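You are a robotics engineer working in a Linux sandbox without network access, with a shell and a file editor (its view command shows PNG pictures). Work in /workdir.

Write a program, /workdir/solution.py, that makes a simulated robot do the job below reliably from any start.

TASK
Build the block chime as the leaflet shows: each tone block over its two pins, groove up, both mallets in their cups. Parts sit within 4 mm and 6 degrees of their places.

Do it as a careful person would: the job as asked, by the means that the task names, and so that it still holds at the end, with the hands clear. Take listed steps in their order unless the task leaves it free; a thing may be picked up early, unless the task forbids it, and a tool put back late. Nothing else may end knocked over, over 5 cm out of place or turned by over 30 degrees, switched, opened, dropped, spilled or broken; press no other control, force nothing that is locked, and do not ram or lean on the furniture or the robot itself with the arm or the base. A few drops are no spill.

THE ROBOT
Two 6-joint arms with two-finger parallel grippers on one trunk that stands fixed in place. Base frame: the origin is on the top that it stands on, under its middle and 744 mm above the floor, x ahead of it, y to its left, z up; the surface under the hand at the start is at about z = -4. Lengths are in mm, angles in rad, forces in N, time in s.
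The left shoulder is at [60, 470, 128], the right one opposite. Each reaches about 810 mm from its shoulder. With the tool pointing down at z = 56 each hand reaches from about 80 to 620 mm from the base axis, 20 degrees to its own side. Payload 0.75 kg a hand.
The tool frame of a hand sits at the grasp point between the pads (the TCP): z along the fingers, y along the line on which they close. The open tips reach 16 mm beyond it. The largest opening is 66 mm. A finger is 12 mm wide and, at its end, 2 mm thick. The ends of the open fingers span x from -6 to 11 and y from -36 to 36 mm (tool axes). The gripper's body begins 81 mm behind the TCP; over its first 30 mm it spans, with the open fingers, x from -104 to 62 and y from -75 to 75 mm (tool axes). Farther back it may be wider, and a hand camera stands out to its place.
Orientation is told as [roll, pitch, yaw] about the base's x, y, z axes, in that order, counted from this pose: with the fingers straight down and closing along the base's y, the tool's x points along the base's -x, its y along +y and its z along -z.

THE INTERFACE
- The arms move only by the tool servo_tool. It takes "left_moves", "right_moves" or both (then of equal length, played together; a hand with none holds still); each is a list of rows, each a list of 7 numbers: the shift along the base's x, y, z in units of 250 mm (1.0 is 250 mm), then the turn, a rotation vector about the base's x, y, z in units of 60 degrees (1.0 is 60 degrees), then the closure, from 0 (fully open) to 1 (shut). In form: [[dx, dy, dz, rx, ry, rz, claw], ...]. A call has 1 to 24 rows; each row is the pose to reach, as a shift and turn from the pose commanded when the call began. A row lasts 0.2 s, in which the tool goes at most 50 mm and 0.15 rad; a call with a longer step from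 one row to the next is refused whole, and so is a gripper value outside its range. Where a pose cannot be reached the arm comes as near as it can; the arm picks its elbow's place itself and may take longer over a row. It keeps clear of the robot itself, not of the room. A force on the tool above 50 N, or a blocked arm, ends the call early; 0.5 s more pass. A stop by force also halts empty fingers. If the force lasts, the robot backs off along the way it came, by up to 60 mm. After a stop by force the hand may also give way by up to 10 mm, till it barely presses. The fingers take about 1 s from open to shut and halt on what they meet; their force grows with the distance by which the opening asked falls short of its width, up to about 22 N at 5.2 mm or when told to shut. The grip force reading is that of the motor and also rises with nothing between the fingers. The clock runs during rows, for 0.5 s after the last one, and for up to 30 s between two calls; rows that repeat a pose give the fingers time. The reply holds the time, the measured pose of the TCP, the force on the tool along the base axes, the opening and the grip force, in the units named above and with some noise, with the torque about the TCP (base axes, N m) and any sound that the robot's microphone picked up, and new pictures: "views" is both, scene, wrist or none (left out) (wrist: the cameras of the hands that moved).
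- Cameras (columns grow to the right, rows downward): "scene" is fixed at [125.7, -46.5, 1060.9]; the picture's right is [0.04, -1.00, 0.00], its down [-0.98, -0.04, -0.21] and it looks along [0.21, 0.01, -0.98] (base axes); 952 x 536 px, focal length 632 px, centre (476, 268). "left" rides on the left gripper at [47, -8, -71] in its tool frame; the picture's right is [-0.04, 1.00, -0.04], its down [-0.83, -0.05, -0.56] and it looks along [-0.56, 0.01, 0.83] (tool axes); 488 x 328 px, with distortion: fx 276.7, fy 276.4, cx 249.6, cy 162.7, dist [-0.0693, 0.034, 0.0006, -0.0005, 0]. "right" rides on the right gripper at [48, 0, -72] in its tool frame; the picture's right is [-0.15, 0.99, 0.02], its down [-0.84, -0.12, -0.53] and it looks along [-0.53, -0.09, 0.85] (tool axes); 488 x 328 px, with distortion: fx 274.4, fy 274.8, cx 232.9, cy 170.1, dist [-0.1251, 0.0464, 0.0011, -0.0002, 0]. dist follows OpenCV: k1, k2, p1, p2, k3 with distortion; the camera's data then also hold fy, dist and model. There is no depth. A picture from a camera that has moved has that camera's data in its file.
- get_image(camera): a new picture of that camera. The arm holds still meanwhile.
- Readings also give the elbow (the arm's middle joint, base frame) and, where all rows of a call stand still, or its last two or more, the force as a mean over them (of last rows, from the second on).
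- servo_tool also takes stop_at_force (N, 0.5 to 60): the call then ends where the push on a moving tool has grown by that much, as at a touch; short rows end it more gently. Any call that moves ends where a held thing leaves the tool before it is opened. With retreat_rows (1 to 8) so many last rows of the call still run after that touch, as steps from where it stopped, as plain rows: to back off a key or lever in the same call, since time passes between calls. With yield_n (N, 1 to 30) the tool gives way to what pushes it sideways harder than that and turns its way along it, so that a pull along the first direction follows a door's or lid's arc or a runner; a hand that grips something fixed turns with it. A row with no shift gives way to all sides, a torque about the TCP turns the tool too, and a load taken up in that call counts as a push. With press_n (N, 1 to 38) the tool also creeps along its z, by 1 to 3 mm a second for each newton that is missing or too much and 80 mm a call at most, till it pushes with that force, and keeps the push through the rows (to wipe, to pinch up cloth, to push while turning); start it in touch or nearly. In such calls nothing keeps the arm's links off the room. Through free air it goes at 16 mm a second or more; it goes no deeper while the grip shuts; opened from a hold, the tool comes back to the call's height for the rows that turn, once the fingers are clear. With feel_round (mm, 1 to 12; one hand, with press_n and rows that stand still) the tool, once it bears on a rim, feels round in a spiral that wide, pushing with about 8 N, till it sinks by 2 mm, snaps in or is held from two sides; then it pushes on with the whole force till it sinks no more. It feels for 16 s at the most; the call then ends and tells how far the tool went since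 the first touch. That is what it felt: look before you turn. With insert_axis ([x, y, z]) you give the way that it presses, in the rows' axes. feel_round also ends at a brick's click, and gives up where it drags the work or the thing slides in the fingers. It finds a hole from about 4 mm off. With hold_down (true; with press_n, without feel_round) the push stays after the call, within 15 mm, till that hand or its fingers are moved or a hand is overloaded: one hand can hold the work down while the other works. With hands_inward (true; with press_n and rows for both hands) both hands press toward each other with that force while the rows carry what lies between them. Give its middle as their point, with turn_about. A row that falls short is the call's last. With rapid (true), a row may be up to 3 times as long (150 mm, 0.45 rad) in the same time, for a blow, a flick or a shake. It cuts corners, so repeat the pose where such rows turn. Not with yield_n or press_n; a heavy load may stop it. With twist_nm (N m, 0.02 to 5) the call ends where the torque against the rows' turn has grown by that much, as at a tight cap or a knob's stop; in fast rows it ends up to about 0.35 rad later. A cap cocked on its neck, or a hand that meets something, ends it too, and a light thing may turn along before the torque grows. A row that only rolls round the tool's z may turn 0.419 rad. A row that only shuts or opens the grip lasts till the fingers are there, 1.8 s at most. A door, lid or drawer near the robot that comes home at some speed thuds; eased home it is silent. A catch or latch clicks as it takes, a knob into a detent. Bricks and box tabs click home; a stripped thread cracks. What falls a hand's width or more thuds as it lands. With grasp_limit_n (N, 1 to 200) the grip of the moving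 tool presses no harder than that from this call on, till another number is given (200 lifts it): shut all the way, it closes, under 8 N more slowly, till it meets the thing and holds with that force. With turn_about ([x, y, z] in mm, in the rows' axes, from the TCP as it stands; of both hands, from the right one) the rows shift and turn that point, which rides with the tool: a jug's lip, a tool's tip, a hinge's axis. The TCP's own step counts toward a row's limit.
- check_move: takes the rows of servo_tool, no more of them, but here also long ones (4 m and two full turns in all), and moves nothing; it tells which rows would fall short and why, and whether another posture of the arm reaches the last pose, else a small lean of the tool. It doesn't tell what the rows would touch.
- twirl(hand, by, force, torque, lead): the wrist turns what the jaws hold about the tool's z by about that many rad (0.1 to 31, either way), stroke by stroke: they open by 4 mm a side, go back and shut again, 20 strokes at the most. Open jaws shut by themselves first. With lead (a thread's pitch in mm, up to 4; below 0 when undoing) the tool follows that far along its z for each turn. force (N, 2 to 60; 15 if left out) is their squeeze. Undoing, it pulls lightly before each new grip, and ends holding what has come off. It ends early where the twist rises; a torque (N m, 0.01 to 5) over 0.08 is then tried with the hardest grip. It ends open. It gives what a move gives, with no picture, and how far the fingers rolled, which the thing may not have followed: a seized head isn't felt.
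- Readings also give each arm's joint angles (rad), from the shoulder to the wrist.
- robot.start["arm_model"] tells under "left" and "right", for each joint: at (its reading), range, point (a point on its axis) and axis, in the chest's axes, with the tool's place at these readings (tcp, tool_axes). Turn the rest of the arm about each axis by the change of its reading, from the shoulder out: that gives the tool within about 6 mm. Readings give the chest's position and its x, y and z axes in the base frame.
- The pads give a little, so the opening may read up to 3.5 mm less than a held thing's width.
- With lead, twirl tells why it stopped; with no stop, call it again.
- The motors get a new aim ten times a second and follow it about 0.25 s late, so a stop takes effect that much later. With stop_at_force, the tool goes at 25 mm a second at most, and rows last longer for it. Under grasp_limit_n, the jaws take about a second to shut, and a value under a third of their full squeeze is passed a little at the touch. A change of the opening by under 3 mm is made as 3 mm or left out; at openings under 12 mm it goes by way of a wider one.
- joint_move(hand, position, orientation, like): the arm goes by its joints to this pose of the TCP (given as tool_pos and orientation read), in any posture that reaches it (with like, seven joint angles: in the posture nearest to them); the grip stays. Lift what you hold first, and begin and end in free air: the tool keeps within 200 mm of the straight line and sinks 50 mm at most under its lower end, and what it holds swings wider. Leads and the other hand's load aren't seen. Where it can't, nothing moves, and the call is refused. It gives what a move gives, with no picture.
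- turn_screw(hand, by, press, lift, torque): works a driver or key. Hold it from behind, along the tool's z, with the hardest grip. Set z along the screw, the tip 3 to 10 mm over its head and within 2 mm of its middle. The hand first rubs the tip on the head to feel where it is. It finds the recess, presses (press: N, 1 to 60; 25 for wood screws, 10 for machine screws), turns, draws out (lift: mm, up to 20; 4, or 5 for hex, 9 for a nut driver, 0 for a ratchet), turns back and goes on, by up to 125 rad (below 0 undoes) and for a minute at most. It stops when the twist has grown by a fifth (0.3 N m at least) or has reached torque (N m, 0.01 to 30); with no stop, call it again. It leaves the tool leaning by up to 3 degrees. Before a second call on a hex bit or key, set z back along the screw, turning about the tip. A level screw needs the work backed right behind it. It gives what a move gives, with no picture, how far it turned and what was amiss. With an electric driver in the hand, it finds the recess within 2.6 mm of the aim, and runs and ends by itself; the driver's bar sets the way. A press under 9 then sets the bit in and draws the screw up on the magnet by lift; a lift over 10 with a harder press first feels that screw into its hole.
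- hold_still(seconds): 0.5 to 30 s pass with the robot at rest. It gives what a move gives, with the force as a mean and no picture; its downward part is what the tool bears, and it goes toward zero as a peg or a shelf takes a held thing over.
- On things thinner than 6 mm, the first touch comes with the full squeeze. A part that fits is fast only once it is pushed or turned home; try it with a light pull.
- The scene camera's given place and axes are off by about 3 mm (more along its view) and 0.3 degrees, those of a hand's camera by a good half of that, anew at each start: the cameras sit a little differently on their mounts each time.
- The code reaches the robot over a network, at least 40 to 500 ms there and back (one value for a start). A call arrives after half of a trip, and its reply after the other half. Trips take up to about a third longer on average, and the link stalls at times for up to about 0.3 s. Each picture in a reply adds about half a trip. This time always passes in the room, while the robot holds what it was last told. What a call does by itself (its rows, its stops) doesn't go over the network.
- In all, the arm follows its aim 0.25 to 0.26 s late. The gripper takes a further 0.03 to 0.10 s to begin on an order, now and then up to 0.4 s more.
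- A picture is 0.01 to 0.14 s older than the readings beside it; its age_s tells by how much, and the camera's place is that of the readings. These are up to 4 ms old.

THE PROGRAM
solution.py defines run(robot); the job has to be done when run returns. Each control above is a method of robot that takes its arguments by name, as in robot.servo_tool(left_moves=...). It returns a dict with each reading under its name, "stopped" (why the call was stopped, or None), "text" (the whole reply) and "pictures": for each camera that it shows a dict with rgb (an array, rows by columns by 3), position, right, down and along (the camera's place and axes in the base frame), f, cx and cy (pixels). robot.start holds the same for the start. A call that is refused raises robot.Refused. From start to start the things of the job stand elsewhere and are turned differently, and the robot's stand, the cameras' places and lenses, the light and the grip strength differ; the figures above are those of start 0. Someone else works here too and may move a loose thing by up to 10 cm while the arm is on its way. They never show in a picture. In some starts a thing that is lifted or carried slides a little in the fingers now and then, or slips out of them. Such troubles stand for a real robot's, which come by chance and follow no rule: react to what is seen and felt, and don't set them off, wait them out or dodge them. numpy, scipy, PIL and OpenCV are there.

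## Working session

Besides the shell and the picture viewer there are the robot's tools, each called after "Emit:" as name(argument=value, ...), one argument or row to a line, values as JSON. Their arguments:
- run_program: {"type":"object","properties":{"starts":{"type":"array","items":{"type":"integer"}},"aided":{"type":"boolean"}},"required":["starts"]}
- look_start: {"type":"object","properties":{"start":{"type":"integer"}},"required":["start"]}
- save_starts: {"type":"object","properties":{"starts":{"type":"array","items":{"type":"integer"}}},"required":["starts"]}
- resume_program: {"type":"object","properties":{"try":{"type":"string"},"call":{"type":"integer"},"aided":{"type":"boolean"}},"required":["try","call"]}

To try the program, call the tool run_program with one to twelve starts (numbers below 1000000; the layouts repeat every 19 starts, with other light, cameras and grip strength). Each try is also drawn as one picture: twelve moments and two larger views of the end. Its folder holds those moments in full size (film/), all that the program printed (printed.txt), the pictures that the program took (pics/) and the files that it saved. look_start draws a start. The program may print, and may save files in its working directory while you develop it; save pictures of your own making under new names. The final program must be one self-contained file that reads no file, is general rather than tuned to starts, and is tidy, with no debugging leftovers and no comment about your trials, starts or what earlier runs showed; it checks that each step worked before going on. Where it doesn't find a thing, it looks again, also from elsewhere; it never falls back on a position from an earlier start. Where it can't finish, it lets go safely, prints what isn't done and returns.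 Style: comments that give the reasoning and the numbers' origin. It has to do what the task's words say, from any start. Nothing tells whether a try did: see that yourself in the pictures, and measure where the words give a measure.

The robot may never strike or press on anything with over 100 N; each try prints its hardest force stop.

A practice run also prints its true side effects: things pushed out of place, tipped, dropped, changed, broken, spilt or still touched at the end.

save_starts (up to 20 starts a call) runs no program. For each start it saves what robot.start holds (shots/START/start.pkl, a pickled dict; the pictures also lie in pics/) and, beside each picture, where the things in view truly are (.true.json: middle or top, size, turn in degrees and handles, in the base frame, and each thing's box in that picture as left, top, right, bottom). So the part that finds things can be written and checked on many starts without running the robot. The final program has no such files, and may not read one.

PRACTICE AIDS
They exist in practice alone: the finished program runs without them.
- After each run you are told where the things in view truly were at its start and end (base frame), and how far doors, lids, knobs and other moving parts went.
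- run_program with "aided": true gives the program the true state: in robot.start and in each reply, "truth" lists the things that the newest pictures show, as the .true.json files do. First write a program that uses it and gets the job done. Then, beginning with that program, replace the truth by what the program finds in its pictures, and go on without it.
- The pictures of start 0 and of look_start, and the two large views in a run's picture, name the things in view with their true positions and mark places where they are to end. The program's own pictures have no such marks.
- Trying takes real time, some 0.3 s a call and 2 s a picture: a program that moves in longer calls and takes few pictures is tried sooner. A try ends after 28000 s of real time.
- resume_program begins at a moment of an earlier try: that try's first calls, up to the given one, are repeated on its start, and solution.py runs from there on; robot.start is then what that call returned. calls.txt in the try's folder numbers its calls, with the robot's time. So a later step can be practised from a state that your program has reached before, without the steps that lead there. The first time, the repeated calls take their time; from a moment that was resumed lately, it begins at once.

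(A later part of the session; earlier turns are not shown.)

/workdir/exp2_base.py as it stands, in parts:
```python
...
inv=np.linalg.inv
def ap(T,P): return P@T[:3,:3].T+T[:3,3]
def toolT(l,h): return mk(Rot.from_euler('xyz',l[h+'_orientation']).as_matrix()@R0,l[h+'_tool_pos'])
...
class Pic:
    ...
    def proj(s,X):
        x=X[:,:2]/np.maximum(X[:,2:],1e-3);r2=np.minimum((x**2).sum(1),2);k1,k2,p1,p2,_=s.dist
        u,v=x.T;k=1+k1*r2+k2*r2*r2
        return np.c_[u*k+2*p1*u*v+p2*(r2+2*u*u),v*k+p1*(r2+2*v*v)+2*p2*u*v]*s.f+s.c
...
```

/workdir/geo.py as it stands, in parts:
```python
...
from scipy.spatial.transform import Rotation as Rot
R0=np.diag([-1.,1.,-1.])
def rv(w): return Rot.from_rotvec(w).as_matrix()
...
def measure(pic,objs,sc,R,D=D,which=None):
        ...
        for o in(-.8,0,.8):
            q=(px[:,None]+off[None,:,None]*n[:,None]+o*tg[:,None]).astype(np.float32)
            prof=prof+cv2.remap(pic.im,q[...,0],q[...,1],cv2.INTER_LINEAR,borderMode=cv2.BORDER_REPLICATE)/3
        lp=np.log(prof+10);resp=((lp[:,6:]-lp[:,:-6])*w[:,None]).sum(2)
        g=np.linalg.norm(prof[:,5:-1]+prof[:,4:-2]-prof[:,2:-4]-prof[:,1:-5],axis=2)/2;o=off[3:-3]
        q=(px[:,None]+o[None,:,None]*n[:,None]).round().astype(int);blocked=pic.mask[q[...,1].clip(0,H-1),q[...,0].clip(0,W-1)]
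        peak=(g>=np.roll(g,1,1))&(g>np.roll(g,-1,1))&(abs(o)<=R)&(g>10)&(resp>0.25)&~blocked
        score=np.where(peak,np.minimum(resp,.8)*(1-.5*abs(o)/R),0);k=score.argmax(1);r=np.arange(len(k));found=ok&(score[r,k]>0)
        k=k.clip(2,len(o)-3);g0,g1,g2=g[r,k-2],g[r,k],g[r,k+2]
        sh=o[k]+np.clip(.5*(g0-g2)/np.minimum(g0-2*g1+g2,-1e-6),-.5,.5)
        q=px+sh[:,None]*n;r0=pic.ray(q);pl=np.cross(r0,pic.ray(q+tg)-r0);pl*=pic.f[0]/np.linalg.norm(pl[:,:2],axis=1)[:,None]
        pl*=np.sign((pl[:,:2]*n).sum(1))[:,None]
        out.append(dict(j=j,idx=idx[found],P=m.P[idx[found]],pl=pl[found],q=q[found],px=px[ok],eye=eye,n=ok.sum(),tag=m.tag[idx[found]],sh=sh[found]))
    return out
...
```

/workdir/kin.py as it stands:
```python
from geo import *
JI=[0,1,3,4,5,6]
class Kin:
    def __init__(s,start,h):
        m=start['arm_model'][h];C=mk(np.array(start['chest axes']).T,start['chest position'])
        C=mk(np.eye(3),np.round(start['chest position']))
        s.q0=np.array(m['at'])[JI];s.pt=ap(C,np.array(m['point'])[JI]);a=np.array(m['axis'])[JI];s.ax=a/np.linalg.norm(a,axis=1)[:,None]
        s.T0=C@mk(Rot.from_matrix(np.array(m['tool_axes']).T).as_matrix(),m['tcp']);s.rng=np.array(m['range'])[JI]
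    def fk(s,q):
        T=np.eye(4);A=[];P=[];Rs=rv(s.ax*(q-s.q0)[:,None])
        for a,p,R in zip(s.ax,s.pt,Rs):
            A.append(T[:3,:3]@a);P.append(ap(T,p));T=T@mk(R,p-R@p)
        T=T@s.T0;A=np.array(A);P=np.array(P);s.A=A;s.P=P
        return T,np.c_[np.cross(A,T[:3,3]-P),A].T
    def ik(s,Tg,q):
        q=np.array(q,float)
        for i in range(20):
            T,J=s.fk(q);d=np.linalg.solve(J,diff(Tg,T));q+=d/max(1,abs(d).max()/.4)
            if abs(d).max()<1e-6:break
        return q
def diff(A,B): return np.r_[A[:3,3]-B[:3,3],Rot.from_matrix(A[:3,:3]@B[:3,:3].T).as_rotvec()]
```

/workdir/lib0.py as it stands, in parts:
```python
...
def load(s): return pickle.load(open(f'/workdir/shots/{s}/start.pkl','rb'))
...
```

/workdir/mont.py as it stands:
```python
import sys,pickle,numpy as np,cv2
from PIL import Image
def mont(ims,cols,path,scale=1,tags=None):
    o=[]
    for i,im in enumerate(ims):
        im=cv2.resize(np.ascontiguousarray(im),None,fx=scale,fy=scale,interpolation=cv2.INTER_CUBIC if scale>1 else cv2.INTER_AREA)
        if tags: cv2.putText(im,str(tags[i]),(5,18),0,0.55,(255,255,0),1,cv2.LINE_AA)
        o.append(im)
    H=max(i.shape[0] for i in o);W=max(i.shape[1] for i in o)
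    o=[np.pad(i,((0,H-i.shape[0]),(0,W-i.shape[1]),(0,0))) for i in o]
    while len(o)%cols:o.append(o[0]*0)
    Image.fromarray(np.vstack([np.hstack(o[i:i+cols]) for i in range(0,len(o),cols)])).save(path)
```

View /workdir/v/a.png

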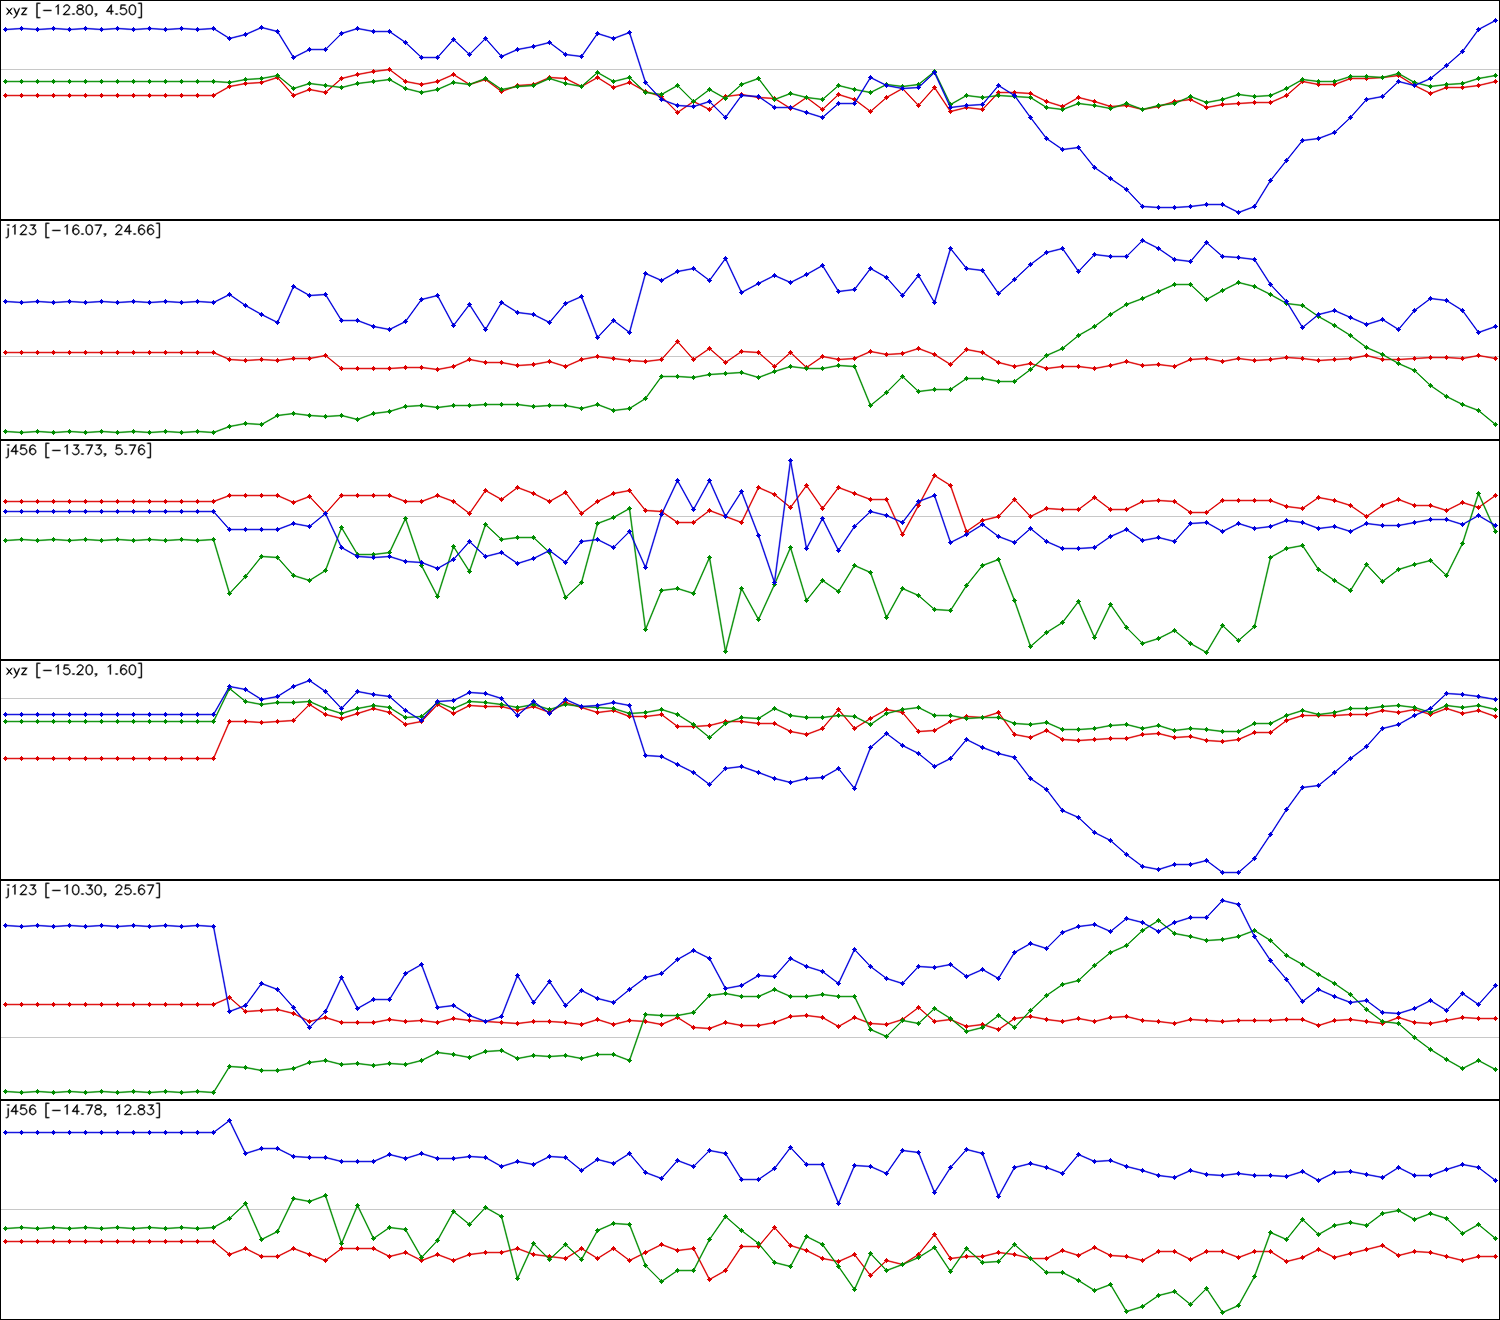

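```bash
cd /workdir; export OMP_NUM_THREADS=1; python3 - <<'E'
s=open('geo.py').read()
s=s.replace("        k=k.clip(2,len(o)-3);g0,g1,g2=g[r,k-2],g[r,k],g[r,k+2]\n        sh=o[k]+np.clip(.5*(g0-g2)/np.minimum(g0-2*g1+g2,-1e-6),-.5,.5)",
"""        prof=255*(prof/255)**GAM;g=np.linalg.norm(prof[:,5:-1]+prof[:,4:-2]-prof[:,2:-4]-prof[:,1:-5],axis=2)/2
        k=k.clip(3,len(o)-4);k=k+np.argmax([g[r,k-1],g[r,k],g[r,k+1]],0)-1;g0,g1,g2=g[r,k-2],g[r,k],g[r,k+2]
        sh=o[k]+np.clip(.5*(g0-g2)/np.minimum(g0-2*g1+g2,-1e-6),-.5,.5)""").replace("R0=np.diag","import os;GAM=float(os.environ.get('GAM',1))\nR0=np.diag")
open('geo.py','w').write(s)
E
for g in 1.5 2.2; do (GAM=$g python3 cal2.py 13 | head -1 | sed "s/'//g;s/^/$g /") & (GAM=$g python3 cal2.py 17 | head -1| sed "s/'//g;s/^/$g /"); wait; done
python3 -c "
from mont import *
ims=[]
for s in (13,17):
    L=pickle.load(open(f'runs/004_start{s}/log.pkl','rb'))
    ims+=[l['rep']['pictures']['right']['rgb'] for l in L if l['tag']=='mallet'][1:]+[cv2.resize([l['rep']['pictures']['scene']['rgb'] for l in L if l['tag']=='park'][0],(583,328),interpolation=cv2.INTER_AREA)]
mont(ims,3,'v/a.png')"
```

```text
1.5 13 1.0702341137123745 0.06864619397917594 0.945971692977681 {bl: 82.33, bstep: 5.01, bw: 12.98, bh: 17.46, bhole: 14.82, bhr: 3.66, gend: 24.44, gw: 6.32, rl: 117.71, rw: 9.96, rh: 18.75, fr: 7.87, fh: 2.1, pr: 2.43, ph: 42.46, pitch: 40.31, rhr: 4.86, rhx: 80.57, u0: -149.64, u1: 149.64, v0: 91.54, v1: 61.8, th: 15.04, d0u: -95.24, d0v: 65.15, d1u: 65.03, d1v: 45.07, dr: 3.71, dh: 29.01, dtr: 2.89, cu: 130.95, cv: 29.99, cr: 10.95, chr: 4.5, ch: 43.57}
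1.5 17 0.9665551839464883 0.07612729858979236 0.9237082713161812 {bl: 82.38, bstep: 5.0, bw: 13.04, bh: 17.19, bhole: 14.93, bhr: 3.56, gend: 24.59, gw: 6.28, rl: 117.8, rw: 10.0, rh: 18.37, fr: 7.78, fh: 2.17, pr: 2.38, ph: 38.15, pitch: 40.31, rhr: 4.74, rhx: 80.61, u0: -149.66, u1: 149.66, v0: 91.56, v1: 61.84, th: 14.67, d0u: -95.17, d0v: 65.21, d1u: 65.2, d1v: 45.08, dr: 3.54, dh: 28.73, dtr: 2.92, cu: 130.93, cv: 29.98, cr: 10.96, chr: 4.37, ch: 43.37}
2.2 13 1.0702341137123745 0.07111278231169511 0.9395491803278688 {bl: 82.21, bstep: 5.01, bw: 12.84, bh: 17.72, bhole: 14.7, bhr: 3.82, gend: 24.19, gw: 6.45, rl: 117.62, rw: 9.89, rh: 19.04, fr: 7.96, fh: 2.11, pr: 2.48, ph: 42.72, pitch: 40.31, rhr: 4.99, rhx: 80.56, u0: -149.61, u1: 149.61, v0: 91.44, v1: 61.82, th: 15.42, d0u: -95.33, d0v: 65.18, d1u: 65.0, d1v: 45.07, dr: 3.62, dh: 29.25, dtr: 2.81, cu: 130.94, cv: 30.0, cr: 10.95, chr: 4.67, ch: 43.86}
2.2 17 0.9665551839464883 0.07669439290610633 0.9143749198066806 {bl: 82.24, bstep: 5.0, bw: 12.87, bh: 17.4, bhole: 14.78, bhr: 3.76, gend: 24.26, gw: 6.45, rl: 117.7, rw: 9.9, rh: 18.64, fr: 7.93, fh: 2.17, pr: 2.46, ph: 38.54, pitch: 40.31, rhr: 4.94, rhx: 80.61, u0: -149.55, u1: 149.55, v0: 91.41, v1: 61.88, th: 15.17, d0u: -95.27, d0v: 65.24, d1u: 65.21, d1v: 45.08, dr: 3.39, dh: 28.94, dtr: 2.84, cu: 130.9, cv: 30.0, cr: 10.92, chr: 4.61, ch: 43.68}
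```

View /workdir/v/a.png

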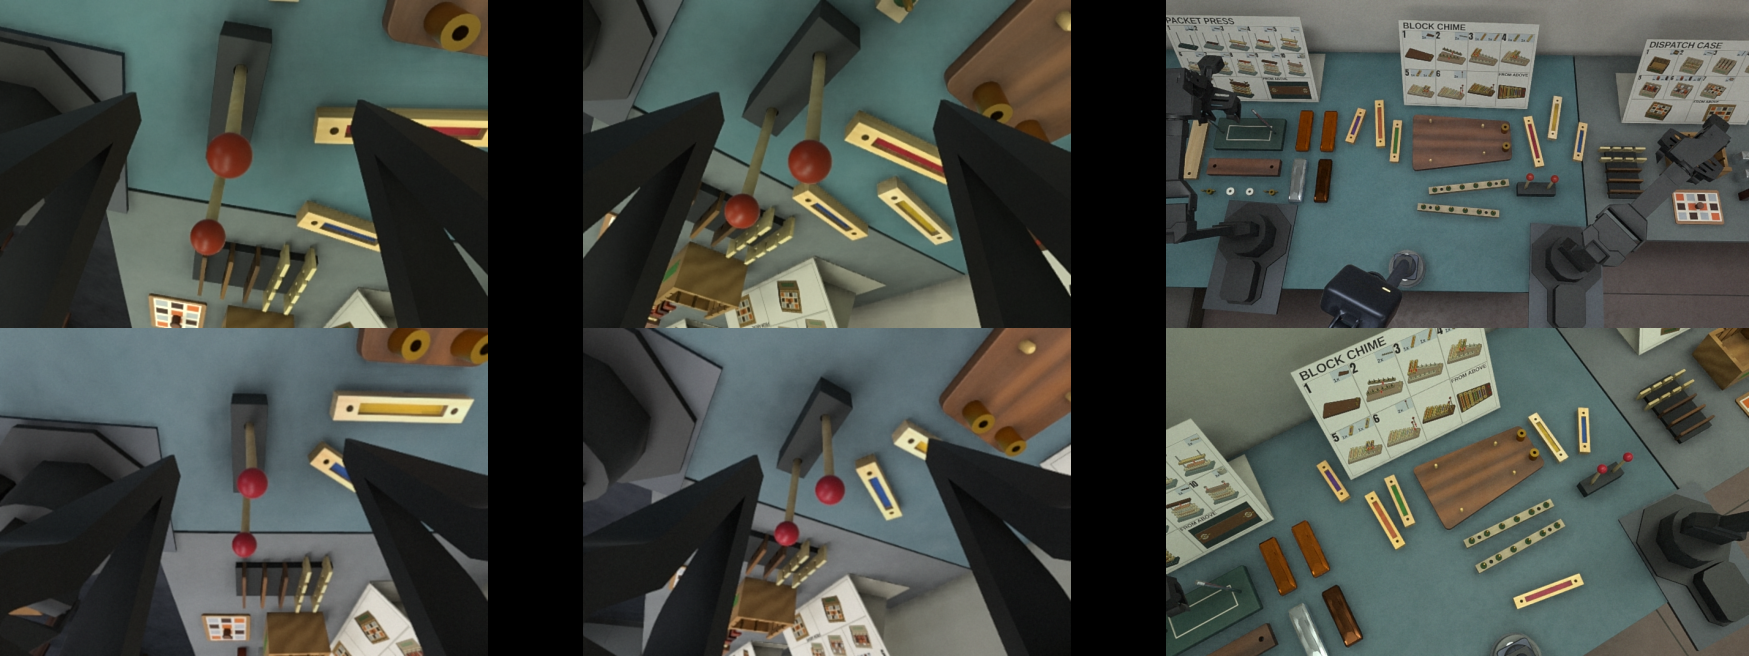

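```bash
cd /workdir; cat > gr1.py <<'E'
from kin import *; from mont import *
# z, xmin, xmax, inner, outer (from pad plane)
F=[(16,-4,8,0,2.5),(-20,-19,23,1,16),(-40,-25,30,2,22),(-62,-25,30,3,22)]
def finger(gap,k): return np.array([(x,k*(gap/2+y),z) for z,x0,x1,y0,y1 in F for x in(x0,x1) for y in(y0,y1)])
def box(x0,x1,y,z0,z1): return np.array([(x,yy,z) for x in(x0,x1) for yy in(-y,y) for z in(z0,z1)])
B=[box(-33,33,75,-81,-97),box(-32,24,36,-97,-165),box(-108,-55,23,-93,-140),box(-60,-30,10,-105,-135),box(40,72,13,-64,-96)]
ims=[]
for s in (13,17,2):
    LOG,PICS=pickle.load(open(f'runs/005_start{s}/log.pkl','rb'))
    for i in (2,6):
        p,l=PICS[i];pic=Pic(p,1);Tct=inv(pic.T)@toolT(l,'right');im=cv2.resize((255*(pic.rgb/255)**.6).astype(np.uint8),None,fx=1.3,fy=1.3)
        for k in(-1,1):
            P=finger(l['right_finger_gap'],k).reshape(-1,4,3)
            for c in range(4):
                Q=np.vstack([np.linspace(P[j,c],P[j+1,c],10) for j in range(len(P)-1)]);cv2.polylines(im,[(pic.proj(ap(Tct,Q))*1.3).astype(np.int32)],False,[(255,0,0),(0,255,0),(0,0,255),(255,255,0)][c],1)
        ims.append(im)
mont(ims[0::2]+ims[1::2],3,'v/a.png')
ims=[]
for s in (13,17):
    LOG,PICS=pickle.load(open(f'runs/005_start{s}/log.pkl','rb'))
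    for i in (0,1):
        p,l=PICS[i];pic=Pic(p,1);Tct=inv(pic.T)@toolT(l,'right');im=cv2.resize((255*(pic.rgb/255)**.55).astype(np.uint8),None,fx=3,fy=3)
        for P in [finger(l['right_finger_gap'],k) for k in(-1,1)]+B:
            cv2.polylines(im,[cv2.convexHull((pic.proj(ap(Tct,P))*3).astype(np.int32))],True,(255,255,0),1)
        ims.append(im[300:,400:1400])
mont(ims,2,'v/b.png',.85)
E
python3 gr1.py
```

```text
(no output)
```

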